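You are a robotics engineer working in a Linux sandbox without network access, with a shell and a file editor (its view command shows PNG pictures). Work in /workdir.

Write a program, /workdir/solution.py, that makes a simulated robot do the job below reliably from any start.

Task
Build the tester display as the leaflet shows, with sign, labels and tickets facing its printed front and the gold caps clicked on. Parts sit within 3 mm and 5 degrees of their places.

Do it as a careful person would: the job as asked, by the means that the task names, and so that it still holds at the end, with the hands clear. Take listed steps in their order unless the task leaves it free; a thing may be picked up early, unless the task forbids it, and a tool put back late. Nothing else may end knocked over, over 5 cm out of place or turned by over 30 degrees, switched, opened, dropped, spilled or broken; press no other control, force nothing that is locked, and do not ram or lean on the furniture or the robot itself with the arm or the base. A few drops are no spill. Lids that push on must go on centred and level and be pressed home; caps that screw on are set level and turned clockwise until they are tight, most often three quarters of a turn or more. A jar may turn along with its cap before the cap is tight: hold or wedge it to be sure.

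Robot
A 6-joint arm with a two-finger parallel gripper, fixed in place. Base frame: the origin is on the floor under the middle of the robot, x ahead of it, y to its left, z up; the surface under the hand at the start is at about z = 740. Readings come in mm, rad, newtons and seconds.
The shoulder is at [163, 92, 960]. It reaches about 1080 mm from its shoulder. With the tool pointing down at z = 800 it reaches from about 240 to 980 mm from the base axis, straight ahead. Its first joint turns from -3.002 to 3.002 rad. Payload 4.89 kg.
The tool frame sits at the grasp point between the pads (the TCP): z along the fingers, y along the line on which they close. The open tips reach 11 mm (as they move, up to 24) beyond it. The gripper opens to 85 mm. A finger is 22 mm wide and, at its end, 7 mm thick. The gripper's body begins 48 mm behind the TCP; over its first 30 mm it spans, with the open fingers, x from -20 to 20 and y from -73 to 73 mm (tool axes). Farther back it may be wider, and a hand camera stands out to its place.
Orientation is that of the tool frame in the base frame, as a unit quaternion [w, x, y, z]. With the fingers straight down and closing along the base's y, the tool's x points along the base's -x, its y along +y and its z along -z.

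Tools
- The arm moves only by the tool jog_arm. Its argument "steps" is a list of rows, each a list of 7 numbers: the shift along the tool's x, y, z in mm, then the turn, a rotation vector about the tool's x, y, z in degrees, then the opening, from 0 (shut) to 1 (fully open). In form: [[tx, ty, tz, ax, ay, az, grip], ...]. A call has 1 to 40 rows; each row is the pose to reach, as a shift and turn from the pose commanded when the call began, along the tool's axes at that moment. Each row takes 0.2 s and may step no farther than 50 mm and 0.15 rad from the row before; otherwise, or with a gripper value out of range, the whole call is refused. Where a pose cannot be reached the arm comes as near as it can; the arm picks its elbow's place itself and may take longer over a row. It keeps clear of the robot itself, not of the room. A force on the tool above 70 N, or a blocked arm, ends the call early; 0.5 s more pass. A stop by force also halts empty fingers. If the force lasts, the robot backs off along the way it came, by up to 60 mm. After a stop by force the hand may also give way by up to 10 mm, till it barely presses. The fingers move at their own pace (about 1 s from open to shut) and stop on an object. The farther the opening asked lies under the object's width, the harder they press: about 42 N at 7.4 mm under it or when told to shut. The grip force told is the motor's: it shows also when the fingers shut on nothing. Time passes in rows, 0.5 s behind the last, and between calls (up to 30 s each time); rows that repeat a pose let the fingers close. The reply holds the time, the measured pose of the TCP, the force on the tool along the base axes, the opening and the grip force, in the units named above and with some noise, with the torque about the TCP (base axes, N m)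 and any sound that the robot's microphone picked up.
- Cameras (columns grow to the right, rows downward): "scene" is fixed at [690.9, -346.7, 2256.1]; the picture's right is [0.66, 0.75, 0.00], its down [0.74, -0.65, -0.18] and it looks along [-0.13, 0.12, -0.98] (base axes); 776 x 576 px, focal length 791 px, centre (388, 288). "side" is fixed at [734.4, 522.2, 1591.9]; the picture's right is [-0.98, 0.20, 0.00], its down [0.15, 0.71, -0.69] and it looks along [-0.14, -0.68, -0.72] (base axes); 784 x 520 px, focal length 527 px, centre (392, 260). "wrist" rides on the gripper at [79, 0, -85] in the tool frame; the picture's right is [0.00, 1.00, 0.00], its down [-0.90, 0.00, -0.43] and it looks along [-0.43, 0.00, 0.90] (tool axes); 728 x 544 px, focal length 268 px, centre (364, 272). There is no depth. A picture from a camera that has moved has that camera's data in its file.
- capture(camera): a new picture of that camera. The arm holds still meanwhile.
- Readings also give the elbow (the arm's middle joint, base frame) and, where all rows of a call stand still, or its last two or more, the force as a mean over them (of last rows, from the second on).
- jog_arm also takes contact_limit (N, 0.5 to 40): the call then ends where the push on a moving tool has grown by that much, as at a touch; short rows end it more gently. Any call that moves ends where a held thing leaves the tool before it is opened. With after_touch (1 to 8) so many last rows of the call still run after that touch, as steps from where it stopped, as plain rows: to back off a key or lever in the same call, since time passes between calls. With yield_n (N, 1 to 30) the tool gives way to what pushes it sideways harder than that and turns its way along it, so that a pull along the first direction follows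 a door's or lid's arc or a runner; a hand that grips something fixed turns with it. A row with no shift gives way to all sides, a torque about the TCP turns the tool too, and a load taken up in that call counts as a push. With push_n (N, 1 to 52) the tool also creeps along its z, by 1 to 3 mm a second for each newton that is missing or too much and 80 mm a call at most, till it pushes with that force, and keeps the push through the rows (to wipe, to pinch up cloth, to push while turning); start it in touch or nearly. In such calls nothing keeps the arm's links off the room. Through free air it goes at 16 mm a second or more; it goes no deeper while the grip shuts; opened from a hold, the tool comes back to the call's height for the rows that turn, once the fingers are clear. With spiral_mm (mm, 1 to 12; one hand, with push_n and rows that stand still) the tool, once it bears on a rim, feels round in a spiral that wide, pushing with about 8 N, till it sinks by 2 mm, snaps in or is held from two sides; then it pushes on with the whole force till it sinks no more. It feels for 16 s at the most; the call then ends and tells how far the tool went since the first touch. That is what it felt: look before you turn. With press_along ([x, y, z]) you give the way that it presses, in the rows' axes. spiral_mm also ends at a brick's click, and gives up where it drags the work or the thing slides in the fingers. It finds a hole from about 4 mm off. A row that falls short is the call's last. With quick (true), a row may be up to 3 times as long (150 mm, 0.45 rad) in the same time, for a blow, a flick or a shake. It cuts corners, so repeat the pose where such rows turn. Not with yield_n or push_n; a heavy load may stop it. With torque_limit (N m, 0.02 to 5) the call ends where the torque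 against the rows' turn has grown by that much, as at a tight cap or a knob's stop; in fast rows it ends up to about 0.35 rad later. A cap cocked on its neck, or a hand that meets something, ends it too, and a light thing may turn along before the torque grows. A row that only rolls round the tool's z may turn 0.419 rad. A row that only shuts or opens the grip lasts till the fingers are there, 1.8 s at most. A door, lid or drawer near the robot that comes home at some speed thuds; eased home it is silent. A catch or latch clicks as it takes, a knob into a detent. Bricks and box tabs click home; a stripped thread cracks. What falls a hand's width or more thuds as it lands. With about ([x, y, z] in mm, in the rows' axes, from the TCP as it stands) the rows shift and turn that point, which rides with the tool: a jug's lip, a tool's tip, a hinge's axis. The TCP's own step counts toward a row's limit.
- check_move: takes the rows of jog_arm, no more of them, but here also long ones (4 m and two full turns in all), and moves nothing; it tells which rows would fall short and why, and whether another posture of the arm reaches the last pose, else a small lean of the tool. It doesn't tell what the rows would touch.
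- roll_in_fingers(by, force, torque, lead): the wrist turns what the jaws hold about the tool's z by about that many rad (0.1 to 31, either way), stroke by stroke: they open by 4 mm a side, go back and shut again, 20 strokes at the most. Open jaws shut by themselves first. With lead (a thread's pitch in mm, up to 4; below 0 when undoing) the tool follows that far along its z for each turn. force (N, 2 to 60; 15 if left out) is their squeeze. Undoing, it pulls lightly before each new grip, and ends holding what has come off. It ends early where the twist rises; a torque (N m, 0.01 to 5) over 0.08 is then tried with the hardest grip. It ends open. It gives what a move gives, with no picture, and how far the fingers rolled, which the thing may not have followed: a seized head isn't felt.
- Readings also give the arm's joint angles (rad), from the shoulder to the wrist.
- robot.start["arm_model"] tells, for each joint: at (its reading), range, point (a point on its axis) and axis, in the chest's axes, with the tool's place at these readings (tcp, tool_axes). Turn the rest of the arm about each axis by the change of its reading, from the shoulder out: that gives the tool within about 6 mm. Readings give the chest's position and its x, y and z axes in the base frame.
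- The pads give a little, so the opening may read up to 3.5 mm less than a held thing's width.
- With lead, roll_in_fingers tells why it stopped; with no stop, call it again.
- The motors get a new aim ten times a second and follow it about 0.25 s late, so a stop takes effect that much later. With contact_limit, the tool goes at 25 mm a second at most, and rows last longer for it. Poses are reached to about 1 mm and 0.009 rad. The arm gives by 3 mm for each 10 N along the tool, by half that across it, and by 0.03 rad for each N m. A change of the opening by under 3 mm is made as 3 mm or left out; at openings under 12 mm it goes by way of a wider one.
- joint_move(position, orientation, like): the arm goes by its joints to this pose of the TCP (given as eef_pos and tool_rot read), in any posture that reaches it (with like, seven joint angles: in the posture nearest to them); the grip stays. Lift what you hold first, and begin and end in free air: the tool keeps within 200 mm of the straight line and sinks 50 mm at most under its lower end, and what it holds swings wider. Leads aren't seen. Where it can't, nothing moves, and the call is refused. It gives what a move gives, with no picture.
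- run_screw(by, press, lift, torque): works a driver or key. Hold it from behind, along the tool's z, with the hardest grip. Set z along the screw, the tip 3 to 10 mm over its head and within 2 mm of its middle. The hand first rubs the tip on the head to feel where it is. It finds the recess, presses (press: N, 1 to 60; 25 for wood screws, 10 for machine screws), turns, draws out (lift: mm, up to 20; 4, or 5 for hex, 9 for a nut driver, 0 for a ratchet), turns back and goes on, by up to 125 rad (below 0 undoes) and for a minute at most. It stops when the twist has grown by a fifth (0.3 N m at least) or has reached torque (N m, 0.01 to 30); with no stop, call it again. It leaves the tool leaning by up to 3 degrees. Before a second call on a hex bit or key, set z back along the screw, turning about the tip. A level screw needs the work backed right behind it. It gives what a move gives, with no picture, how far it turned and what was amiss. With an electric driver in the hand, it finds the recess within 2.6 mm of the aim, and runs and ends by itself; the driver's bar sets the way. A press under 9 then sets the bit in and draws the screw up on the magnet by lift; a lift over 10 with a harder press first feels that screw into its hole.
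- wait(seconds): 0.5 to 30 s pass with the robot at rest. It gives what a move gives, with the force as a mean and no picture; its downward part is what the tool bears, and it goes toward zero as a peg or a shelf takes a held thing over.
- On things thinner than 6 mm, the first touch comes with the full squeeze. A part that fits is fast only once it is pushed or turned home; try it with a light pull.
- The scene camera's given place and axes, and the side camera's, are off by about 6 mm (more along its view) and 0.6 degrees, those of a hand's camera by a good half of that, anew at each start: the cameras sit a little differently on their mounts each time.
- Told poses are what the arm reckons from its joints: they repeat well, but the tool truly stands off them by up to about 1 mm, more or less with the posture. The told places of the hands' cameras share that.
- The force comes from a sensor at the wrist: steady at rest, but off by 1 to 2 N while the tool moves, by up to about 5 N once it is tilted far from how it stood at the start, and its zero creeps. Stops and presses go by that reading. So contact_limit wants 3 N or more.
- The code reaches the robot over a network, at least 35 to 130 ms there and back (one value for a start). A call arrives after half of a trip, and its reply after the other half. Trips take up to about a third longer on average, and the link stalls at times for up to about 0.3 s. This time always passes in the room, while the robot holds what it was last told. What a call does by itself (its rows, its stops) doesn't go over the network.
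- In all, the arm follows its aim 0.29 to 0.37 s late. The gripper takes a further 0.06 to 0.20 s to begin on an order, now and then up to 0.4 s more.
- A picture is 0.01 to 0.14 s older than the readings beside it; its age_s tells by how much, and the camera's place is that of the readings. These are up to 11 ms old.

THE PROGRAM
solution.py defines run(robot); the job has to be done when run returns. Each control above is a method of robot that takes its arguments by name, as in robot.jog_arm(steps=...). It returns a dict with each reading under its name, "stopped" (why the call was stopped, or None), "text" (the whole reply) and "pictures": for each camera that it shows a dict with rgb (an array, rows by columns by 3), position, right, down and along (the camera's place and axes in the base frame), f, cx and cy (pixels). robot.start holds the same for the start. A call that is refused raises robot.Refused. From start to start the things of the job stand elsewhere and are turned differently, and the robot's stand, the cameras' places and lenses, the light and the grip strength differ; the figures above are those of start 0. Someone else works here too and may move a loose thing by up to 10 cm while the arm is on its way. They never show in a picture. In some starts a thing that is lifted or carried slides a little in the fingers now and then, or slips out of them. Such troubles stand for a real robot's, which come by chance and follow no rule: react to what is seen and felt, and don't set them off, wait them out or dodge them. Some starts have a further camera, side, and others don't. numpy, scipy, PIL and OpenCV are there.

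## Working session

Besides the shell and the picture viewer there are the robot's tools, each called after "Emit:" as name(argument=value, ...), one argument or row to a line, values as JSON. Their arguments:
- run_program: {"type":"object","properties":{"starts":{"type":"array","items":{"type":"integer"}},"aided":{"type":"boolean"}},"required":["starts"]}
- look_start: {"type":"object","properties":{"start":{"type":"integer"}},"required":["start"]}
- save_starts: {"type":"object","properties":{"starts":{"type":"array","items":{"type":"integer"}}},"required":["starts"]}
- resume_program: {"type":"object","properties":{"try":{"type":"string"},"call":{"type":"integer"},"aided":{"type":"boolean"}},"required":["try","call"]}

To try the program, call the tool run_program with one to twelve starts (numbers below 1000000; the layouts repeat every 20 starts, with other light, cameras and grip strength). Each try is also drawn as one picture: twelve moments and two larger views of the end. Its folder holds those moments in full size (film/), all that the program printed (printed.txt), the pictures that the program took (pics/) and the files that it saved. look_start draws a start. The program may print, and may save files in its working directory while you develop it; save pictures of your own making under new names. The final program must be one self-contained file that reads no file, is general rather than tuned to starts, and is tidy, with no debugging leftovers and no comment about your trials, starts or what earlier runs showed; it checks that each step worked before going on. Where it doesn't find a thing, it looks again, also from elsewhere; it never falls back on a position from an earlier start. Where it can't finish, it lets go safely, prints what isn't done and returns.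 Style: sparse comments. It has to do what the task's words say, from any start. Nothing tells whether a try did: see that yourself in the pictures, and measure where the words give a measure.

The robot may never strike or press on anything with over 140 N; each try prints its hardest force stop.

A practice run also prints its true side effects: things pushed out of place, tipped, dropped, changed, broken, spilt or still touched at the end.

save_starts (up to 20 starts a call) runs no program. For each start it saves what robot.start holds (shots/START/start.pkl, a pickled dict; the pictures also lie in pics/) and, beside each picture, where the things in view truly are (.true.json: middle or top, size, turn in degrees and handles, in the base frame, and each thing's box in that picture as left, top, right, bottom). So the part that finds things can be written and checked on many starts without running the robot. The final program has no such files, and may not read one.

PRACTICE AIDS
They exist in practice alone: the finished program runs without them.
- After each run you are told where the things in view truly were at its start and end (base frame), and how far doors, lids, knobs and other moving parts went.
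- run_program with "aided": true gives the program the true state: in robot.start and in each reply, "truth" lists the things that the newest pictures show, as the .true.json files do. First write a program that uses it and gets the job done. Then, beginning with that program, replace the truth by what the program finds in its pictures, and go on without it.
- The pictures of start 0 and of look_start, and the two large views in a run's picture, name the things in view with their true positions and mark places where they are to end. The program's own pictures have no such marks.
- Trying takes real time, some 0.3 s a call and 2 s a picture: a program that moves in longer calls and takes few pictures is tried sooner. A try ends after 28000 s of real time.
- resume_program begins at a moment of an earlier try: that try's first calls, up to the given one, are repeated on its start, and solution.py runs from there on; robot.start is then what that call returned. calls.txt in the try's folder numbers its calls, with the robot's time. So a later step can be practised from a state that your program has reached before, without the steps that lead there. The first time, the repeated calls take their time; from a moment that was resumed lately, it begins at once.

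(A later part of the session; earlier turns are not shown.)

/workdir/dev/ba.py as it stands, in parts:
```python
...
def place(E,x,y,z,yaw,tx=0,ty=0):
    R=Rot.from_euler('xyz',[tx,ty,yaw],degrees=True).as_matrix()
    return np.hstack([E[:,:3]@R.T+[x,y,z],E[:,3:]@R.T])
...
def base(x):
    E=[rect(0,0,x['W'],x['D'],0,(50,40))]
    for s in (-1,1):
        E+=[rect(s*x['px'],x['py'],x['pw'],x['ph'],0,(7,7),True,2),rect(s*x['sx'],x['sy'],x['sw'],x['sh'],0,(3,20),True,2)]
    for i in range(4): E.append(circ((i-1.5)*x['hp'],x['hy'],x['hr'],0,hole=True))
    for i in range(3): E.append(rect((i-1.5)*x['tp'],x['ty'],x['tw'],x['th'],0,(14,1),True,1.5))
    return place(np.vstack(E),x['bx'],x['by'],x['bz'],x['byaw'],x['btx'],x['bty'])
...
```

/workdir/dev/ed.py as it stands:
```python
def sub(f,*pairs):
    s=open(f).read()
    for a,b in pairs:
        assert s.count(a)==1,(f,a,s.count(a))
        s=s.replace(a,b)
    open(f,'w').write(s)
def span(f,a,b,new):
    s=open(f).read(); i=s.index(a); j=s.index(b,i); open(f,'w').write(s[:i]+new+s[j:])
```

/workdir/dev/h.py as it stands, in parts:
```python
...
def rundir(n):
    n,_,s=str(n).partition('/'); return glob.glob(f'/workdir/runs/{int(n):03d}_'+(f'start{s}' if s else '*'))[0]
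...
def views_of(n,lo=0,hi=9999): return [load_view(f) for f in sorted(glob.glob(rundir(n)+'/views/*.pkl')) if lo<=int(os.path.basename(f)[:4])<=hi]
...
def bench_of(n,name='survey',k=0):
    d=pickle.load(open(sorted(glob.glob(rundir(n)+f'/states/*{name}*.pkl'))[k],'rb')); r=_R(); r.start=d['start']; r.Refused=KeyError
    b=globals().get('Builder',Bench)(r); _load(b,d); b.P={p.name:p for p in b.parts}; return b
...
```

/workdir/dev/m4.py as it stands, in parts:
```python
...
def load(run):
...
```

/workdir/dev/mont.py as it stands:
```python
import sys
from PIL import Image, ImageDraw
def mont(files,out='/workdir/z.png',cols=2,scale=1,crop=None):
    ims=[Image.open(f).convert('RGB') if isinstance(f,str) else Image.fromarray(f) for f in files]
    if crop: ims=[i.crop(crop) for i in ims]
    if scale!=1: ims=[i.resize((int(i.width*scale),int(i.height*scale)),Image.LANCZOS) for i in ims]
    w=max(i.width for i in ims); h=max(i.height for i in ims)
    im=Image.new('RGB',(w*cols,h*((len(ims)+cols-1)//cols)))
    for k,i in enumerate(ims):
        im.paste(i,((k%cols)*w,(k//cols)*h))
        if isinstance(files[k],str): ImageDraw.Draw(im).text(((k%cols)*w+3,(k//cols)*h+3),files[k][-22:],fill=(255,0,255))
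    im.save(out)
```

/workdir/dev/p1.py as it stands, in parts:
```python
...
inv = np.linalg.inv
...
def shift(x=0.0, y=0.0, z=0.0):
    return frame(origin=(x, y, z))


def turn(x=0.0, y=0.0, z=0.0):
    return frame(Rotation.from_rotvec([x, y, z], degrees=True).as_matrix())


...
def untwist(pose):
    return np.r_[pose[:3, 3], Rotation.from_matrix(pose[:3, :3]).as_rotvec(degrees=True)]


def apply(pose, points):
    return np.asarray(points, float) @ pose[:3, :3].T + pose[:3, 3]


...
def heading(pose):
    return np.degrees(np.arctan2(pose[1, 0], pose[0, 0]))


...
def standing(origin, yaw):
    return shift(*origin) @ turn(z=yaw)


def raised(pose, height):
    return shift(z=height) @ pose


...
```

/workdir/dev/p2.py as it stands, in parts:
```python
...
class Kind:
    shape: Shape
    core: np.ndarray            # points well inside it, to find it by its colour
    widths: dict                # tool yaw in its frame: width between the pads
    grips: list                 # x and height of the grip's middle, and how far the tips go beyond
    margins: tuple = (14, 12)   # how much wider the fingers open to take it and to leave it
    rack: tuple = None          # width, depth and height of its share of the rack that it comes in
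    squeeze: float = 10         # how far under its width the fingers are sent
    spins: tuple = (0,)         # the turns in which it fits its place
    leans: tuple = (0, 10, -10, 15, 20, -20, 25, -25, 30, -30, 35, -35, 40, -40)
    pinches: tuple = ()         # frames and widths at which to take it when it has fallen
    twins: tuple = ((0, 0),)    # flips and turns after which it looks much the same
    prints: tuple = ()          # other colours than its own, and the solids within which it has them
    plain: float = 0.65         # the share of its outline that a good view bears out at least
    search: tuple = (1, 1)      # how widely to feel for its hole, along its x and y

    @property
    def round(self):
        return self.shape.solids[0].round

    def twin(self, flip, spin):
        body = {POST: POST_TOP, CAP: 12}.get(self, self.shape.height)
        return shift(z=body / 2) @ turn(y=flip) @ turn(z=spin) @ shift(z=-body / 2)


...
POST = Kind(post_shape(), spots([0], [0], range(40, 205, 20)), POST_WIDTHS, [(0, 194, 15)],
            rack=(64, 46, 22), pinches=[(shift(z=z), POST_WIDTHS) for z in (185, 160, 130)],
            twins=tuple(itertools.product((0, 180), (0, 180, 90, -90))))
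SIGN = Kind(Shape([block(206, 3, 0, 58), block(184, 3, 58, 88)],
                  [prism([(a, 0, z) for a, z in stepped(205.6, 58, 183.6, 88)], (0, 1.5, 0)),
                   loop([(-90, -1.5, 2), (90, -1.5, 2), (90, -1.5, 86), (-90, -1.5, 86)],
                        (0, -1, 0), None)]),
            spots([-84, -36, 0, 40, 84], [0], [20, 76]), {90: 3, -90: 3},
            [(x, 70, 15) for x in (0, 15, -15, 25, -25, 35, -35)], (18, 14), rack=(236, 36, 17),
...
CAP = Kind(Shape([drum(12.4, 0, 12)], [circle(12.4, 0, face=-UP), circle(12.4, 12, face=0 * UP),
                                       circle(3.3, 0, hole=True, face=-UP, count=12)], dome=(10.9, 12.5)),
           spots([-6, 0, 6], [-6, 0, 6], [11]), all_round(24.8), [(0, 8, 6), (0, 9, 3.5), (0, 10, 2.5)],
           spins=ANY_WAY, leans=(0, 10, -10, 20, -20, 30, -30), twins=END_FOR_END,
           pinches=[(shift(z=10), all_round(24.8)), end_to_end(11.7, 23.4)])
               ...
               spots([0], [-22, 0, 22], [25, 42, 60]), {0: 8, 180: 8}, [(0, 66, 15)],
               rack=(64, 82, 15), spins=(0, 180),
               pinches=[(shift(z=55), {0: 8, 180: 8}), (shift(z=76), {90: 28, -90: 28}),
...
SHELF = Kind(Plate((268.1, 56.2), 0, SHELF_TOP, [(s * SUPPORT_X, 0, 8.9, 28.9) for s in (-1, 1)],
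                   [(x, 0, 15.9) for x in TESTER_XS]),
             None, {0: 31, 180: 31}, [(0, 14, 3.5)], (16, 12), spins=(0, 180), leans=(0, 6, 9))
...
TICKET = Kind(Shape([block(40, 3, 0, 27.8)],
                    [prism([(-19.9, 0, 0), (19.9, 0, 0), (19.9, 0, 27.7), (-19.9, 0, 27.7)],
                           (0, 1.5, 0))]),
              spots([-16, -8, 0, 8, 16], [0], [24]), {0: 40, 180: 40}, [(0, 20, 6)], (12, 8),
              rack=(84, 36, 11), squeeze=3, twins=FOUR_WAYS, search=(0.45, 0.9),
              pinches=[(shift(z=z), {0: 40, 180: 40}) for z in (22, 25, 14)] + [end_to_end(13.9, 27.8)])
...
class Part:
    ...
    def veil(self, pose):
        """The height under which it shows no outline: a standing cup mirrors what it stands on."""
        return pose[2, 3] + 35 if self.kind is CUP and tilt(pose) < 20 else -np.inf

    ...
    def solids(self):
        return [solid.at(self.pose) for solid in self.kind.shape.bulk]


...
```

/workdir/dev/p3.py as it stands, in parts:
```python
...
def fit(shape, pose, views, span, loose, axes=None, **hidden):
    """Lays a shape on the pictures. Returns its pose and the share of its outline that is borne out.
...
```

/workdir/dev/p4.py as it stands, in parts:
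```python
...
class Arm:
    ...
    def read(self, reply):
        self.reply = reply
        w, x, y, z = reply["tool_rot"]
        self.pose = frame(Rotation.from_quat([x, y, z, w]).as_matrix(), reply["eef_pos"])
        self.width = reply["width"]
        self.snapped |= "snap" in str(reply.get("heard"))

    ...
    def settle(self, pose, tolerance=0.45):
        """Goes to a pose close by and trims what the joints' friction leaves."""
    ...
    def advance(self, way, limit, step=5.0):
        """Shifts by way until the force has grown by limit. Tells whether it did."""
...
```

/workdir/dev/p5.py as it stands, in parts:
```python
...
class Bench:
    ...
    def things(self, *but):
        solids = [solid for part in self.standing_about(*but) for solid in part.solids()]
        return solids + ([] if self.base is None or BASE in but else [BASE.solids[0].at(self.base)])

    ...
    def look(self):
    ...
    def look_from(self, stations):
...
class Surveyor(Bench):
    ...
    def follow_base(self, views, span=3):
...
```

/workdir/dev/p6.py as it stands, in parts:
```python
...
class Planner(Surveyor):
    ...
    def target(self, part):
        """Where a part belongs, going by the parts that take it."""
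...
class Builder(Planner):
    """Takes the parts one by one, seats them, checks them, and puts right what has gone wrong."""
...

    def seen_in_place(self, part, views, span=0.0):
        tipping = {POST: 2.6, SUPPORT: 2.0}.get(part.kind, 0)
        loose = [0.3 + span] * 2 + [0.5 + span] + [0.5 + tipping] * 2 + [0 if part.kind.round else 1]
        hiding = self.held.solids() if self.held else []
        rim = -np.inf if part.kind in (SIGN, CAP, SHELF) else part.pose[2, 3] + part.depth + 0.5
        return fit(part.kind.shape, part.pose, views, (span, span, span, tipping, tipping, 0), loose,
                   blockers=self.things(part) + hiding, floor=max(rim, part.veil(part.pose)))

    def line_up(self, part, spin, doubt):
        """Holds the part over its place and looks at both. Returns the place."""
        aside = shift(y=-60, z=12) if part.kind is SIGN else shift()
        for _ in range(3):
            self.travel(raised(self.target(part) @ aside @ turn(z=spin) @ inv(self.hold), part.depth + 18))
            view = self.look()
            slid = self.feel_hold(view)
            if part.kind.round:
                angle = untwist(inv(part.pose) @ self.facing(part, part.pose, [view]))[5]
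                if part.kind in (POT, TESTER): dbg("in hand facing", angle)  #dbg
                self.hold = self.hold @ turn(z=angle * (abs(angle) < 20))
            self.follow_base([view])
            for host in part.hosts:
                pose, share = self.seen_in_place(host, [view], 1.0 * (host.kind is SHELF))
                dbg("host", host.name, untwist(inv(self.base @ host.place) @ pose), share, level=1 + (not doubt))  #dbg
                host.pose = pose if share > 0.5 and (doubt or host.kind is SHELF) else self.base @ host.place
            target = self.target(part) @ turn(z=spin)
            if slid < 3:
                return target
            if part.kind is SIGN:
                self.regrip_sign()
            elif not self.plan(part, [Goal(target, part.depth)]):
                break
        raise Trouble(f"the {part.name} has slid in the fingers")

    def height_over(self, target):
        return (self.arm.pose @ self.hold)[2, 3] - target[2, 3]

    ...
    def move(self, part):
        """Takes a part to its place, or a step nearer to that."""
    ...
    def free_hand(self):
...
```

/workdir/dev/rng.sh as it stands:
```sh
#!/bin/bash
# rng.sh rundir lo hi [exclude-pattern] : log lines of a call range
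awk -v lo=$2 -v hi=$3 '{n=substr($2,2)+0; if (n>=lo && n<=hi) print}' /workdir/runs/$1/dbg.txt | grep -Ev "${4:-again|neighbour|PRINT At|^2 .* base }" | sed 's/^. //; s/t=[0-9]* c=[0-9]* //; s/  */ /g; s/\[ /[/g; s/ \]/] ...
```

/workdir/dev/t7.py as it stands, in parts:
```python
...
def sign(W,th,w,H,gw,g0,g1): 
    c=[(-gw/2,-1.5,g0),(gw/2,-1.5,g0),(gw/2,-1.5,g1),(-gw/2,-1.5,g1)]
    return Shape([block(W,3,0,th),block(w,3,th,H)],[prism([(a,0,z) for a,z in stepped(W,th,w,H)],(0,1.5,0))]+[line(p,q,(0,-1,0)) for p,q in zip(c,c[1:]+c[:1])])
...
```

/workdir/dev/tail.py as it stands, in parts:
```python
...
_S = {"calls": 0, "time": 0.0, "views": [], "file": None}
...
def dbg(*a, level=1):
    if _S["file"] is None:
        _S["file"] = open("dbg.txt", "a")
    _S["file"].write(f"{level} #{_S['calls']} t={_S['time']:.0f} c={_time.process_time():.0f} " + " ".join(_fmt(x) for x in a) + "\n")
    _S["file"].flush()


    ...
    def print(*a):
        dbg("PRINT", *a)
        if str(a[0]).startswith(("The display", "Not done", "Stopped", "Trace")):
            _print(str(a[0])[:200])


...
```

View /tmp/a.png

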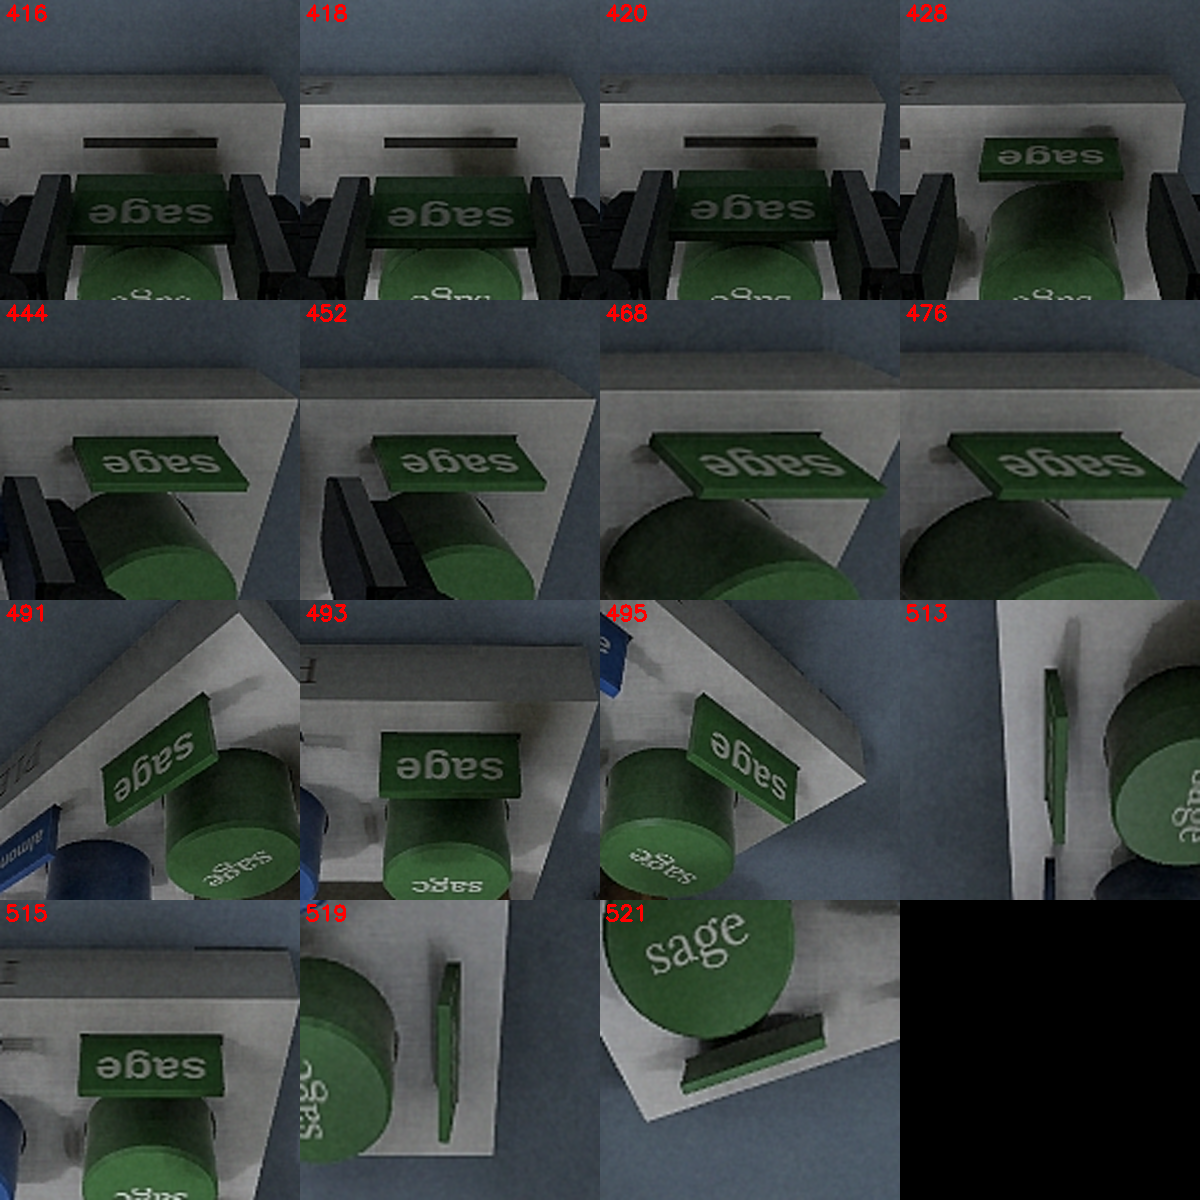

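```bash
cd /workdir; export OMP_NUM_THREADS=1 OPENBLAS_NUM_THREADS=1; cat > /tmp/t.py <<'E'
exec(open('dev/h.py').read())
LEVEL=0
T=collections.defaultdict(list)
for d in sorted(glob.glob('/workdir/runs/01[5-9]_*')+glob.glob('/workdir/runs/02[01]_*')):
    if 'display is built' not in open(d+'/printed.txt').read(): continue
    last={}
    for f in sorted(glob.glob(d+'/truth/*.pkl'))[-25:]:
        for t in pickle.load(open(f,'rb')): last[t['name']]=t
    for n,t in last.items(): T[n.split()[-1]].append(t['tilt'])
for k,v in T.items(): print(k,len(v),np.sort(v)[::-1][:12])
for r,ns in (('23/214',(478,487)),('23/214',(490,495)),('23/212',(555,570)),('23/212',(572,579))):
    b=bench_of(r,'before_brown_ticket'); p=b.P['green ticket']; vs=views_of(r,*ns)
    for v in vs: v.camera=v.told@b.error
    b.follow_base(vs); place=b.base@p.place
    for tip in (0,5):
        pose,s=fit(TICKET.shape,place,vs,(1.5,1.5*(not tip),1.5,tip,0,0),(1.8,1.8,2,.5+tip,.5,1),place@shift(z=4),blockers=b.things(p),floor=place[2,3]+8.5)
        print(r,len(vs),tip,untwist(inv(place)@pose),round(s,2))
E
python3 /tmp/t.py;  N=20 W=130 dev/rng.sh 023_start212 555 610 "again|neighbour|jog|travel| base |marks|post|support|tester|pot|cap|sign|shelf|cup|letter"
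```

```text
support 7 [0 0 0 0 0 0 0]
post 7 [0 0 0 0 0 0 0]
shelf 7 [0 0 0 0 0 0 0]
sign 7 [1 0 0 0 0 0 0]
tester 28 [0 0 0 0 0 0 0 0 0 0 0 0]
pot 21 [89  0  0  0  0  0  0  0  0  0  0  0]
ticket 21 [7 7 7 7 5 3 2 0 0 0 0 0]
23/214 5 0 [ 0.58  2.02  0.46 -0.38  0.11  0.2 ] 0.77
23/214 5 5 [ 0.47 -0.46  0.41 -5.98  0.11  0.13] 0.92
23/214 3 0 [ 0.35  1.98  0.54 -0.26  0.16  0.09] 0.86
23/214 3 5 [ 0.43 -0.59  0.32 -6.49  0.08  0.08] 0.94
23/212 5 0 [ 0.77  2.13  0.19 -0.28 -0.09  0.14] 0.75
23/212 5 5 [ 0.71 -0.08  0.19 -5.15 -0.11 -0.05] 0.91
23/212 4 0 [ 0.62  1.93  0.47 -0.3   0.16 -0.1 ] 0.73
23/212 4 5 [ 0.67 -0.05 -0.11 -5.75  0.03  0.03] 0.83
#556 descent [0.36 -0.05] 0.11 [0.40 0.70 0.40] None
#560 SEEN brown ticket [0.44 0.3 -0.52 -0.02 0.04 -0.06] 0.88 1
#571 SEEN green ticket [0.51 1.64 -3.37 -0.17 0.08 0.03] 0.54 5
#571 SEEN blue ticket [-0.3 2.17 0.07 -0.22 0.1 -0.01] 0.89 5
#571 SEEN brown ticket [0.3 -0.36 -0.02 0.24 0.12 0.08] 0.91 5
#573 SEEN green ticket [0.14 2.35 -2.83 -0.26 0.11 0.18] 0.71 1
#579 SEEN green ticket [0.71 2.59 -0.21 -0.32 -0.02 0.23] 0.77 3
#579 PRINT The green ticket isn't quite in its place.
#580 plan green ticket width 40 slants 0.32 0.00 yaw -0.00 goal 0 [-100. -12. 18. 0 0 -0.] 5.18
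#585 hover [-0.01 0.18 0.03 0 0 -0.54] 0.90
#589 gripped 40.00 [0.60 1.90 2.80] [0.12 0.49 -0.69 0.11 -0.01 0.29]
#592 in hand [0.72 -0.21 -0.94 -0.11 5. 0.11] [0.55 0.49 0.59 -0.08 -0.10 -0.12 0.66] 40.00
#592 plan green ticket width 40 slants 0.23 5.01 yaw -0.11 goal None [-100. -12. 18. 0 0 -0.] 1.33
#594 in hand [0 0 -0.17 -0.08 -0.08 0.08] [0.91 0.85 0.86 -0.08 -0.10 -0.12 0.63] 40.00
#598 descent [0.00 0.00] 6.87 [0.40 1.10 0.40] None
#601 descent [0.01 -0.41] 8.12 [0.20 1.20 0.60] None
#604 descent [-0.20 0.42] 6.70 [0.30 1.20 0.00] None
#607 descent [0.36 -0.05] 8.98 [-0.40 1.20 0.80] None
#610 descent [-0.32 -0.52] 7.90 [0.70 1.30 0.20] None
```

```bash
cd /workdir; export OMP_NUM_THREADS=1 OPENBLAS_NUM_THREADS=1; cat > dev/tilts.py <<'E'
import glob,pickle,sys,os,collections
for d in sorted(sum([glob.glob('/workdir/runs/'+p+'_*') for p in sys.argv[1:]],[])):
    S=collections.defaultdict(list)
    for f in sorted(glob.glob(d+'/truth/*.pkl')):
        for t in pickle.load(open(f,'rb')):
            if 'ticket' in t['name']:
                st=('S' if abs(t['centre'][2]-781)<1.5 else 'R' if abs(t['centre'][2]-767)<1.5 else '-',t['tilt'])
                L=S[t['name'].split()[0]]
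                if st[0]!='-' and (not L or L[-1][1]!=st): L.append((int(os.path.basename(f)[:4]),st))
    if any(s[0]=='S' for L in S.values() for _,s in L):
        print(d.split('/')[-1],' | '.join(k+' '+' '.join(f'{s[0]}{s[1]}@{n}' for n,s in L[-6:]) for k,L in S.items()))
E
python3 dev/tilts.py 015 017 018 019 020 021 | cut -c1-210
```

```text
015_start1 green R0@2 S4@505 | blue R0@2 S3@552 | brown R0@2 S5@595
015_start3 green R0@2 S0@488 | blue R0@2 | brown R0@2 S6@560
015_start5 green R0@2 S5@503 | blue R0@2 S0@570 | brown R0@2 S0@595
015_start7 green R0@2 | blue R0@2 S0@424 | brown R0@2 S7@446
017_start10 green R0@2 S0@430 | blue R0@2 S0@449 | brown R0@2 S0@470
017_start11 green R0@2 S0@417 | blue R0@2 S6@435 | brown R0@2 S0@453
017_start13 green R0@2 S7@408 | blue R0@2 S6@429 | brown R0@2 S3@449
017_start15 green R0@2 S0@413 S7@427 | blue R0@2 S7@432 | brown R0@2 S0@456
017_start21 green R0@2 S0@422 | blue R0@2 S0@450 | brown R0@2 S0@483
017_start22 green R0@2 S0@379 | blue R0@2 S0@400 S6@413 | brown R0@2 S7@418
017_start28 green R0@2 S0@377 | blue R0@2 S5@398 | brown R0@2 S2@416
017_start9 green R0@2 S0@380 | blue R0@2 S0@404 | brown R0@2 S0@422
018_start14 green R0@1 S0@437 | blue R0@1 S2@481 | brown R0@1 S0@520
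018_start28 green R0@1 S0@499 | blue R0@1 S0@520 | brown R0@1 S0@544
019_start1 green R0@1 | blue R0@1 S0@2573 | brown R0@1 S0@2597
019_start3 green R0@1 S0@1654 | blue R0@1 S0@1676 | brown R0@1
019_start5 green R0@1 S0@2600 | blue R0@1 S7@2628 | brown R0@1 S2@2649 S0@2691
020_start110 green R0@1 S0@631 S7@649 | blue R0@1 S7@660 | brown R0@1 S0@684
020_start113 green R0@1 S0@659 | blue R0@1 S5@806 | brown R0@1 S0@827
020_start115 green R0@1 S0@941 | blue R0@1 S0@963 | brown R0@1 S0@989
020_start119 green R0@1 S0@742 S7@755 S3@960 S0@1093 | blue R0@1 S3@764 S0@960 | brown R0@1
021_start128 green R0@1 R3@748 S0@801 | blue R0@1 R180@1302 | brown R0@1
021_start136 green R0@1 S0@774 | blue R0@1 S3@798 | brown R0@1 S0@825
021_start137 green R0@1 S180@676 R0@783 S0@835 | blue R0@1 S7@877 | brown R0@1 S0@901
021_start138 green R0@1 S7@801 | blue R0@1 | brown R0@1 S0@936
```

```bash
cd /workdir; export OMP_NUM_THREADS=1 OPENBLAS_NUM_THREADS=1; N=12 W=130 dev/rng.sh 017_start15 423 432; N=12 W=130 dev/rng.sh 020_start110 645 660;  cat > /tmp/t.py <<'E'
exec(open('dev/h.py').read())
for r,lo,hi in (('17/15',408,434),('20/110',626,662),('17/13',403,409)):
    b=bench_of(r,'before_green_ticket'); print(r)
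    for f in sorted(glob.glob(rundir(r)+'/truth/*.pkl')):
        n=int(os.path.basename(f)[:4])
        if lo<=n<=hi:
            print(n,[(t['name'][:4],apply(inv(b.base),t['centre']).round(1).tolist(),t['tilt']) for t in pickle.load(open(f,'rb')) if 'ticket' in t['name'] and t['centre'][2]>775])
print([t for t in pickle.load(open(f,'rb')) if 'ticket' in t['name']][0])
E
python3 /tmp/t.py | cut -c1-200
```

```text
#423 jog 1 {} [-0.12 0.06 -0.14 0.06 -0.15 0.04] [0.10 0.60 0.30] 51.90 0.00 None 
#424 jog 1 {} [-0.09 0.04 -0.21 0.05 -0.11 0.03] [0.40 0.20 0.20] 39.90 16.60 None 
#424 gripped 39.90 [0.40 0.20 0.20] [-0.12 0.06 -0.24 0.06 -0.15 0.04]
#425 jog 6 {} [-0.26 -0.08 -0.44 0.06 -0.15 0.04] [0.30 -0.50 -0.90] 39.90 16.60 None 
#425 travel 0.12 20 [-37.54 -8.94 80.57] [18.00 12.35]
#426 jog 20 {} [0.05 0.48 0.68 0.21 0.06 -0.1] [0.20 -0.20 0.80] 39.90 16.90 None 
#427 in hand [-0.56 0.15 0.13 -0.06 -0.12 -0.03] 0.81 wide [-1.26 0.19 0.95 -0.01 -0.86 0.01] 0.91 39.90
#427 base [-0.28 0.05 -0.07 0 0 0.] 0.92
#428 jog 1 {} [0.34 0.28 -0.26 0.15 -0.06 -0.12] [-0.40 -0.10 0.40] 39.90 17.10 None 
#429 jog 4 {'contact_limit': 4} [-0.45 0.21 0 0.11 -0.04 -0.09] [0.00 -0.10 0.90] 39.90 16.90 stopped in row 4: the force on the t
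#429 descent [0.00 0.00] True -0.34 [0.00 -0.10 0.90] None
#430 jog 1 {} [-0.38 0.28 0 0.11 -0.04 -0.09] [0.00 0.00 1.00] 48.00 0.00 None 
#645 jog 1 {} [-0.34 -0.07 0.37 0.05 -0.11 0.] [-0.40 1.00 -0.30] 52.10 0.00 None 
#646 jog 1 {} [-0.55 -0.14 0.07 -0.27 0.02 0.] [-0.30 0.80 -0.40] 40.10 18.70 None 
#646 gripped 40.10 [-0.30 0.80 -0.40] [-0.42 -0.44 0.23 -0.26 -0.02 0.01]
#647 jog 6 {} [-0.41 0.13 0.07 -0.27 0.02 0.] [-0.40 0.90 -0.80] 40.10 18.60 None 
#647 travel 0.12 85 20 [-37.18 -12. 79.91] [18.00 11.85]
#648 jog 20 {} [-0.34 -0.04 0.17 -0.26 0.13 0.23] [-0.70 0.70 -0.60] 40.10 18.30 None 
#649 in hand [0.56 0.41 -0.68 0 -0.12 0.06] [0.74 0.76 0.82 0.60 -0.10 -0.12 0.66] 40.10
#650 jog 1 {} [-0.33 -0.1 -0.27 -0.25 0.01 0.25] [-0.30 0.60 -0.30] 40.10 18.70 None 
#651 jog 3 {'contact_limit': 4} [-0.47 0.04 -0.24 -0.19 0.01 0.08] [-0.50 1.00 0.40] 40.10 18.70 None 
#652 jog 1 {} [-0.54 0.11 -0.24 -0.25 0.01 0.25] [-0.50 1.10 0.00] 40.10 18.80 None 
#653 jog 1 {} [-0.01 -0.48 -0.28 -0.19 0.01 0.19] [-0.50 1.10 0.00] 40.10 19.20 None 
#654 jog 1 {} [0.15 -0.71 -0.18 -0.19 0.01 0.08] [-0.80 1.20 -0.30] 40.10 18.70 None 
17/15
413 [('gree', [-94.5, -78.1, 5.7], 0)]
417 [('gree', [-94.5, -78.1, 5.7], 0)]
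419 [('gree', [-94.5, -78.1, 5.7], 0)]
427 [('gree', [-94.5, -76.6, 5.7], 7), ('blue', [-31.6, -77.4, 31.7], 0)]
432 [('gree', [-94.5, -76.6, 5.7], 7), ('blue', [-32.3, -76.7, 5.7], 7)]
20/110
631 [('gree', [-95.9, -77.3, 5.6], 0)]
635 [('gree', [-95.9, -77.3, 5.6], 0)]
637 [('gree', [-95.9, -77.3, 5.6], 0)]
649 [('gree', [-95.9, -75.9, 5.6], 7), ('blue', [-31.5, -76.6, 31.6], 0)]
660 [('gree', [-95.9, -75.9, 5.6], 7), ('blue', [-32.2, -75.9, 5.6], 7)]
17/13
408 [('gree', [-95.2, -78.9, 5.7], 7)]
{'name': 'green name ticket', 'centre': [630.0, -196.0, 781.0], 'size': [40.0, 3.0, 28.0], 'yaw': -135.0, 'tilt': 7, 'foot_top_z': [767.0, 795.0]}
```

```bash
cd /workdir; cat dev/exp.sh dev/build.sh; sed -n 88,150p dev/tail.py; ls runs/023_start228/states | grep -E "ticket"; grep -c . runs/023_start228/calls.txt
```

```text
#!/bin/bash
# exp.sh statefile <<< body  : builds a throw-away experiment that starts from a saved state
cd /workdir; dev/build.sh $1 >/dev/null
{ echo "def _run(robot):"; echo "    b = Builder(robot); _load(b, _S['resume']); P = {p.name: p for p in b.parts}; arm = b.arm"; sed 's/^/    /'; } >> solution.py
python3 -m py_compile solution.py
#!/bin/bash
# [INJ=file] build.sh [clean | statefile]
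cd /workdir
if [ "$1" = clean ]; then cat dev/p[1-9].py | grep -v '#dbg$' > solution.py
else cat dev/p[1-9].py dev/tail.py $INJ > solution.py
  if [ -n "$1" ]; then echo "RESUME = '$(realpath $1)'" >> solution.py; else echo "RESUME = None" >> solution.py; fi
fi
python3 -m py_compile solution.py && wc -l solution.py
            b, todo = _S.get("builder"), _S.get("inject", [])
            hit = [t for t in todo if b and b.held and t[0] == b.held.name]
            if hit and name == "jog_arm" and len(k["steps"]) >= 8 and any(f.name == "travel" for f in _tb.extract_stack()):
                todo.remove(hit[0])
                rows, g = k["steps"], k["steps"][0][6]
                n = max(1, min(len(rows) - 2, int(hit[0][1] * len(rows))))
                wide = min(1.0, (b.arm.width + 12) / 85)
                self._r.jog_arm(steps=rows[:n] + [row[:6] + [wide] for row in rows[n:n + 2]])
                r = dict(self._r.jog_arm(steps=[[0, 0, 0, 0, 0, 0, wide]] * 3 + [[0, 0, 0, 0, 0, 0, g]]), stopped="injected drop")
                _S["calls"] += 1
                dbg("INJECTED", hit[0][0], untwist(inv(b.mat) @ b.arm.pose))
                return r
            r = getattr(self._r, name)(**k)
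            if "time" in r:
                _S["time"] = r["time"]
            if r.get("truth"):
                _S["truth"] = r["truth"]
                if name == "capture":
                    _os.makedirs("truth", exist_ok=True)
                    _pickle.dump(r["truth"], open(f"truth/{_S['calls']:04d}.pkl", "wb"))
            if name != "capture":
                open("texts.txt", "a").write(f"#{_S['calls']} {r['text']}\n")
            return r
        return call


_run = run
INJECT = {}
MAX_CALLS = 1300
ONLY = False


def run(robot):
    spy = _Spy(robot)
    _S["start"] = dict(robot.start)
    _S["inject"] = list(INJECT.get(int(_os.getcwd().split("start")[-1]), []))
    if INJECT:
        see_to = Builder.see_to

        def lenient(self, part):
            wanted = [p for p in self.parts if p.name in dict(mine)]
            if ONLY and not (part in wanted or any(part in p.hosts or any(part in h.hosts for h in p.hosts) for p in wanted)):
                return
            try:
                see_to(self, part)
            except Trouble as t:
                dbg("GAVE UP", t)
                if any(part in other.hosts for other in self.parts):
                    raise
                self.parts = [p for p in self.parts if p is not part]
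        fault, mine = Builder.fault, list(_S["inject"])
        Builder.fault = lambda self, part, *a: fault(self, part, *a) if part.done else None
        Builder.see_to = lenient
    if RESUME:
        d = _pickle.load(open(RESUME, "rb"))
        _S["calls"], _S["resume"] = d["calls"], d
        _S["start"] = spy.start = {**d["start"], **robot.start}
    _S["first"] = _S["calls"]
    try:
        _run(spy)
    except Exception:
        dbg(_tb.format_exc())
        _print(_tb.format_exc()[-300:])
0417_before_green_ticket.pkl
0434_inspected_green_ticket.pkl
0441_before_green_ticket.pkl
0443_before_blue_ticket.pkl
0455_inspected_blue_ticket.pkl
0462_before_blue_ticket.pkl
0464_before_brown_ticket.pkl
0478_inspected_brown_ticket.pkl
0485_before_brown_ticket.pkl
500
```

```bash
cd /workdir; python3 - <<'E'
exec(open('/workdir/dev/ed.py').read())
sub('dev/p2.py',('''    search: tuple = (1, 1)      # how widely to feel for its hole, along its x and y
''','''    search: tuple = (1, 1)      # how widely to feel for its hole, along its x and y
    play: tuple = (0, 0)        # how far it can lean in its hole, about its x and y
'''),('rack=(64, 46, 22), pinches','rack=(64, 46, 22), play=(2.6, 2.6), pinches'),
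('rack=(64, 82, 15), spins=(0, 180),','rack=(64, 82, 15), spins=(0, 180), play=(2, 2),'),
('search=(0.45, 0.9),','search=(0.45, 0.9), play=(7, 0),'))
span('dev/p6.py','    def seen_in_place(','    def line_up(','''    def seen_in_place(self, part, views, span=0.0):
        kind, pose = part.kind, standing(self.target(part)[:3, 3], heading(part.pose))
        spans = np.r_[span, span * (kind is not TICKET), span, kind.play, 0]
        loose = spans + (0.3, 0.3, 0.5, 0.5, 0.5, 0 if kind.round else 1)
        hiding = self.held.solids() if self.held else []
        rim = -np.inf if kind in (SIGN, CAP, SHELF) else pose[2, 3] + part.depth + 0.5
        return fit(kind.shape, pose, views, spans, loose, raised(pose, 4 * (kind is TICKET)),
                   blockers=self.things(part) + hiding, floor=max(rim, part.veil(pose)))

''')
E
dev/exp.sh runs/023_start228/states/0417_before_green_ticket.pkl <<'E'
tickets = [p for p in b.parts if p.kind is TICKET]
seat = Builder.seat
def leaning(self, target, depth, tries):
    if not seat(self, target, depth, tries): return False
    lean = _S["lean"]
    if lean:
        hold = inv(self.hold); z = self.height_over(target)
        arm.settle(raised(target, z + 0.4) @ shift(z=4) @ turn(x=-lean) @ shift(z=-4) @ hold)
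        f0 = np.array(arm.reply["force"]); p0 = arm.pose
        hit = arm.advance(np.sign(lean) * 3 * target[:3, 1], 3, 0.25)
        dbg("LEAN", lean, hit, untwist(inv(target) @ arm.pose @ self.hold), (arm.pose - p0)[:3, 3] @ target[:3, 1], (arm.reply["force"] - f0) @ target[:3, :3])
    return True
Builder.seat = leaning
def report(tag):
    views = b.look_from([(apply(b.base, (x, -78, 10)), 150, yaw, 30) for x, yaw in ((-64, -60), (0, 60))])
    b.follow_base(views)
    T = {t["name"].split()[0]: t for t in _S["truth"] if "ticket" in t["name"]}
    for p in tickets:
        p.pose, share = b.seen_in_place(p, views, 1.5)
        t = T.get(p.colour)
        dbg("RESULT", tag, p.colour, "true", t and t["tilt"], "seen", untwist(inv(b.base @ p.place) @ p.pose), share)
for lean in (2.5, 0, 2.5, -2.5, 3.5, 1.5):
    _S["lean"] = lean
    for p in tickets:
        p.done = False
        try:
            b.move(p)
            dbg("GLANCE", p.colour, untwist(inv(b.base @ p.place) @ b.seen_in_place(p, [b.look()], 1.5)[0]))
        except Trouble as t:
            dbg("TROUBLE", t); b.free_hand(); return
    robot.wait(seconds=25)
    report(lean)
E
```

```text
(no output)
```

Emit:
resume_program(
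  try="023_start228",
  call=417,
  aided=true,
)

```text
start 228: the program ran to its end; ended at 1529 s after 521 calls; force stops 0; side effects: none; picture: runs/024_start228/film.png
truly, at the start (base frame, mm): shelf support middle [963.0, 107.0, 796.0], turned -135.0 degrees; grooved post middle [1030.0, 40.0, 862.0], turned -135.0 degrees; shelf support middle [921.0, 65.0, 796.0], turned -135.0 degrees; grooved post middle [988.0, -2.0, 862.0], turned -135.0 degrees; display shelf middle [661.0, -190.0, 758.0], turned -144.0 degrees; header sign middle [1049.0, -114.0, 797.0], turned -135.0 degrees; pink tester middle [595.0, -557.0, 793.0], turned -127.0 degrees; teal tester middle [687.0, -465.0, 793.0], turned -147.0 degrees; orange tester middle [534.0, -602.0, 793.0], turned -154.0 degrees; purple tester middle [641.0, -511.0, 793.0], turned -141.0 degrees; green cream pot middle [470.0, -424.0, 767.0], turned -124.0 degrees; green name ticket middle [443.0, -363.0, 767.0], turned -135.0 degrees; blue cream pot middle [410.0, -478.0, 767.0], turned -104.0 degrees; blue name ticket middle [390.0, -416.0, 767.0], turned -135.0 degrees; brown cream pot middle [579.0, -421.0, 767.0], turned -33.0 degrees; brown name ticket middle [496.0, -310.0, 767.0], turned -135.0 degrees
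truly, at the end (base frame, mm): shelf support middle [892.0, -213.0, 800.0], turned -135.0 degrees; grooved post middle [768.0, -408.0, 866.0], turned 45.0 degrees; shelf support middle [725.0, -380.0, 800.0], turned -135.0 degrees; grooved post middle [920.0, -256.0, 866.0], turned -135.0 degrees; display shelf middle [808.0, -297.0, 832.0], turned -135.0 degrees; header sign middle [844.0, -332.0, 951.0], turned -135.0 degrees; pink tester middle [866.0, -240.0, 873.0], turned -135.0 degrees; teal tester middle [828.0, -278.0, 873.0], turned -136.0 degrees; orange tester middle [790.0, -316.0, 873.0], turned -135.0 degrees; purple tester middle [751.0, -354.0, 873.0], turned -135.0 degrees; green cream pot middle [832.0, -184.0, 785.0], turned -136.0 degrees; green name ticket middle [806.0, -158.0, 781.0], turned -135.0 degrees; blue cream pot middle [787.0, -231.0, 785.0], turned -135.0 degrees; blue name ticket middle [762.0, -205.0, 781.0], turned -135.0 degrees; brown cream pot middle [741.0, -275.0, 785.0], turned -135.0 degrees; brown name ticket middle [716.0, -250.0, 781.0], turned -135.0 degrees
```

```bash
cd /workdir; grep -E "LEAN|RESULT|GLANCE|TROUBLE|Error" runs/024_start228/dbg.txt | sed 's/^. //; s/t=[0-9]* c=[0-9]* //; s/  */ /g; s/\[ /[/g; s/ \]/]/g' | cut -c1-140 | head -70
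```

```text
#437 LEAN 2.50 True [0.02 0.37 -0.37 -2.56 0.08 -0.24] 0.64 [0.36 -2.62 -0.3]
#440 GLANCE green [-0.25 -0.26 -0.13 -4.05 -0.02 -0.09]
#458 LEAN 2.50 True [0.23 0.61 -0.38 -2.69 -0.23 -0.03] 0.57 [0.5 -3.46 0.5]
#461 GLANCE blue [-0.04 -0.26 -0.26 -3.88 0.02 -0.26]
#482 LEAN 2.50 True [-0.45 0.5 -0.52 -2.59 0.09 -0.13] 0.42 [0.08 -3.46 0.4]
#485 GLANCE brown [-0.7 -0.22 -0.63 -3.55 -0.03 -0.47]
#490 RESULT 2.50 green true 3 seen [0. 0. -0.49 -2.91 -0.13 -0.16] 0.88
#490 RESULT 2.50 blue true 3 seen [0.66 0.01 -0.27 -2.66 -0.06 -0.13] 0.94
#490 RESULT 2.50 brown true 2 seen [0.03 -0.02 -0.04 -1.64 0.01 -0.55] 0.88
#512 GLANCE green [0.05 0. 0.1 -0.03 0.09 -0.12]
#538 GLANCE blue [-0.54 -0.04 -0.51 -0.56 -0.04 0.03]
#560 GLANCE brown [-0.03 -0.48 -0.26 -7.22 -0.01 0.01]
#565 RESULT 0 green true 0 seen [0.55 0.09 -0.64 0.39 -0.11 0.03] 0.87
#565 RESULT 0 blue true 7 seen [0.11 -0.19 -0.55 -5.91 -0.02 -0.18] 0.96
#565 RESULT 0 brown true 6 seen [0.68 -0.26 -0.38 -5.58 0.11 0.11] 0.90
#590 LEAN 2.50 True [-0.18 0.51 -0.33 -2.53 0.24 -0.22] 0.28 [0.36 -3.89 0.]
#593 GLANCE green [-0.11 -0.28 -0.24 -4.17 -0.04 0.03]
#618 LEAN 2.50 True [0.23 0.26 -0.16 -2.42 0.04 -0.12] 0.28 [0.08 -2.33 1.]
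#621 GLANCE blue [0.26 -0.28 -0.18 -4.36 -0.02 -0.1]
#657 LEAN 2.50 True [-0.28 0.91 -0.55 -2.56 0.04 0.14] 0.64 [-0.48 -7.28 0.6]
#660 GLANCE brown [-0.29 -0.3 -0.49 -4.53 -0.03 -0.17]
#665 RESULT 2.50 green true 5 seen [0.17 -0.17 -0.93 -5.05 -0.1 -0.17] 0.85
#665 RESULT 2.50 blue true 5 seen [0.69 -0.12 -0.78 -4.62 -0.05 -0.26] 0.96
#665 RESULT 2.50 brown true 3 seen [0.69 -0.05 -0.49 -2.74 -0. 0.05] 0.87
#685 LEAN -2.50 True [0.29 0.38 -0.31 2.79 0.02 -0.25] -0.14 [0.08 -3.18 0.5]
#688 GLANCE green [0.21 0.19 -0.82 2.83 0.05 -0.01]
#717 LEAN -2.50 True [0.18 0.75 -0.13 2.63 -0.15 0.28] -0.14 [-0.06 -3.75 0.7]
#720 GLANCE blue [-0.02 0.16 -0.33 2.46 0.01 -0.18]
#747 LEAN -2.50 True [0.4 0.97 -0.58 2.89 -0.2 -0.24] -0.00 [-1.4 -4.81 0.]
#750 GLANCE brown [-0.17 0.08 -0.72 1.19 -0.05 -0.17]
#755 RESULT -2.50 green true 4 seen [0.32 0.39 -0.24 4.46 -0.12 -0.06] 0.87
#755 RESULT -2.50 blue true 3 seen [0.27 0.28 -0.14 3.86 -0.03 -0.13] 0.93
#755 RESULT -2.50 brown true 2 seen [0.15 0.25 0.01 3.55 0.03 -0.08] 0.87
#781 LEAN 3.50 True [0.03 0.74 -0.71 -3.54 -0.2 -0.14] 0.49 [0.01 -5.66 0.1]
#784 GLANCE green [0.17 -0.28 0.37 -4.24 0.02 -0.05]
#808 LEAN 3.50 True [0.26 0.48 -0.16 -3.72 -0.35 -0.16] 0.49 [0.09 -7.28 0.6]
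#811 GLANCE blue [-0.24 -0.36 -0.02 -5.7 0.04 -0.08]
#847 LEAN 3.50 True [-0.58 0.53 -0.08 -3.73 0.1 -0.01] 0.49 [-2.04 -6.44 1.1]
#850 GLANCE brown [-0.57 -0.36 -0.45 -5.5 -0.05 -0.15]
#855 RESULT 3.50 green true 4 seen [0.07 -0.07 -0.39 -3.85 -0.21 -0.07] 0.87
#855 RESULT 3.50 blue true 4 seen [0.54 -0.13 -0.19 -4.1 -0.02 -0.08] 0.94
#855 RESULT 3.50 brown true 5 seen [-0.04 -0.23 -0.05 -4.36 0.1 -0.11] 0.91
#877 LEAN 1.50 True [-0.06 0.34 -0.38 -1.4 -0.1 0.08] 0.21 [0.15 -3.25 -0.3]
#880 GLANCE green [-0.03 0.19 -0.04 2.61 -0.02 0.09]
#902 LEAN 1.50 False [0.1 0.72 -0.27 -1.68 0.06 0.03] 0.71 [-0.2 -8.41 0.7]
#905 GLANCE blue [-0.28 -0.34 -0.39 -5.15 -0.01 -0.07]
#930 LEAN 1.50 False [-0.1 1.09 -0.42 -1.75 0. -0.14] 0.85 [-0.06 -7.42 0.8]
#933 GLANCE brown [0.1 -0.29 -0.41 -4.42 -0.02 -0.19]
#938 RESULT 1.50 green true 3 seen [0.23 0.29 -1.04 2.44 -0.22 0.1] 0.86
#938 RESULT 1.50 blue true 4 seen [0.58 -0.04 -0.69 -3.67 -0.04 -0.12] 0.93
#938 RESULT 1.50 brown true 3 seen [0.82 -0.04 -0.53 -2.76 0.09 0.05] 0.90
```

```bash
cd /workdir; export OMP_NUM_THREADS=1 OPENBLAS_NUM_THREADS=1; N=30 W=130 dev/rng.sh 023_start219 440 621 "again|neighbour|jog| base |marks|post|support|tester|pot|cap|sign|shelf|letter|travel|descent|gripped|hover|in hand" ; N=12 dev/rng.sh 023_start219 570 578 "marks|SEEN [^s]|letter"; N=12 dev/rng.sh 023_start221 276 304 "travel|jog"; sed -n '/def install/,/def set_down/p' dev/p6.py | head -5
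```

```text
#454 push 0.97 [-0.10 -2.50 0.70]
#458 UNSEEN steel cup 0.48
#464 SEEN steel cup [1.44 1.24 1.09 -0.19 0.4 0.] 0.58 3
#465 plan green ticket width 40 slants 0.00 0.00 yaw -0.00 goal 0 [-102. -13. 18. 0 0 0.] 0.24
#484 SEEN green ticket [0.43 -0.17 -0.05 0 0.09 -0.01] 0.93 1
#485 plan blue ticket width 40 slants 0.00 0.00 yaw -0.00 goal 0 [-38. -13. 18. 0 0 -0.] 1.26
#511 SEEN blue ticket [0. 0.37 -0.71 -0.03 0.06 -0.11] 0.97 1
#512 plan brown ticket width 40 slants 0.00 0.00 yaw -0.00 goal 0 [26. -13. 18. 0 0 -0.] 0.98
#556 SEEN brown ticket [0.2 0.98 -1.92 -0.02 -0.02 0.08] 0.80 1
#567 SEEN steel cup [1.29 0.91 1.84 -0.32 0.6 0.] 0.66 5
#567 SEEN green ticket [0.7 2.13 0.06 -0.37 0.17 0.17] 0.76 5
#567 SEEN blue ticket [-0.03 -0.39 -0.29 0.19 0.18 -0.03] 0.93 5
#567 SEEN brown ticket [-0.07 2.14 -0.32 -0.17 -0.1 0.08] 0.87 5
#577 UNSEEN steel cup 0.00
#583 SEEN steel cup [1.65 0.67 2.12 -0.53 0.72 0.] 0.54 3
#583 PRINT The steel cup isn't quite in its place.
#584 plan steel cup width 41.80 slants 9.27 10.00 yaw -20.00 goal 0 [90. 24. 18. 0 0 0.] 5.43
#596 plan steel cup width 41.80 slants 10.21 10.11 yaw -20.00 goal None [90. 24. 18. 0 0 -0.] 0.92
#606 SEEN steel cup [-0.42 0.02 -0.57 0.02 -0.1 0.] 0.71 1
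#616 SEEN steel cup [-0.17 -0.92 -0.38 -0.16 0.29 -0.] 0.65 5
#616 SEEN green ticket [0.84 2.02 -0.07 -0.68 0.16 0.16] 0.73 5
#616 SEEN blue ticket [0.08 -0.41 -0.1 0.28 0.18 -0.03] 0.94 5
#616 SEEN brown ticket [-0.2 2.09 -0.16 -0.24 -0.14 -0.07] 0.89 5
#621 PRINT The display is built.
#570 jog 14 {} [0.05 0.12 -0.04 -0.02 0.1 0.01] [0.40 0.60 1.00] 85.20 0.00 None 
#571 travel 0.12 85 10 [-33.54 77.95 223.01] [18.00 18.00]
#572 jog 10 {} [-0.27 -0.5 -0.55 0.22 0.01 -0.03] [-0.20 0.80 0.00] 85.20 0.00 None 
#573 travel 0.12 85 10 [-26.88 80.7 283.01] [18.00 18.00]
#574 jog 10 {} [-0.21 0.56 -0.22 0.06 0.09 -0.1] [-0.20 0.20 -0.90] 85.20 0.10 None 
#575 base [-0.17 0.06 -0.05 0 0 0.03] 0.87
#576 jog 1 {} [-0.22 0.42 -0.25 0.05 0.07 -0.07] [0.00 0.00 -1.00] 85.20 0.20 None 
#577 UNSEEN steel cup 0.00
#577 travel 0.12 85 20 [91.7 25.79 192.34] [18.00 18.00]
#578 jog 20 {} [0.29 -0.21 0.56 0 -0.08 0.09] [0.70 0.60 0.80] 85.20 0.10 None 
#278 gripped 30.80 [-0.70 0.90 1.30] [-0.02 -0.14 -0.43 0.07 0.2 -0.02]
#280 TROUBLE a move stopped (stopped in row 10: the held thing left the tool; the commanded pose is now the measured one)
#280 PRINT At the shelf: a move stopped (stopped in row 10: the held thing left the tool; the c.
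#297 base [-0.02 -0.19 -0.28 0 0 -0.01] 0.48
#297 plate 0.50 [-6.8 67.38 25.67 0 0 0.34] 0.43
#297 plate 0.48 [-6.8 67.38 25.67 0 0 0.34] 0.43
#297 plate 0.47 [-4.91 52.49 25.15 0 0. 6.66] 0.24
#297 plate 0.46 [-6.8 67.38 25.67 0 0 0.34] 0.43
#302 base [-0.02 0.16 -0.03 0 0 -0.02] 0.49
#302 TROUBLE the base isn't where it was
#302 PRINT At the shelf: the base isn't where it was.
    def install(self, part, spin):
        """Puts the held part in its place."""
        self.arm.snapped = False
        for attempt, tries in enumerate((7, 16, 30)):
            if part.kind is SIGN and (attempt or tilt(part.pose) > 8):
```

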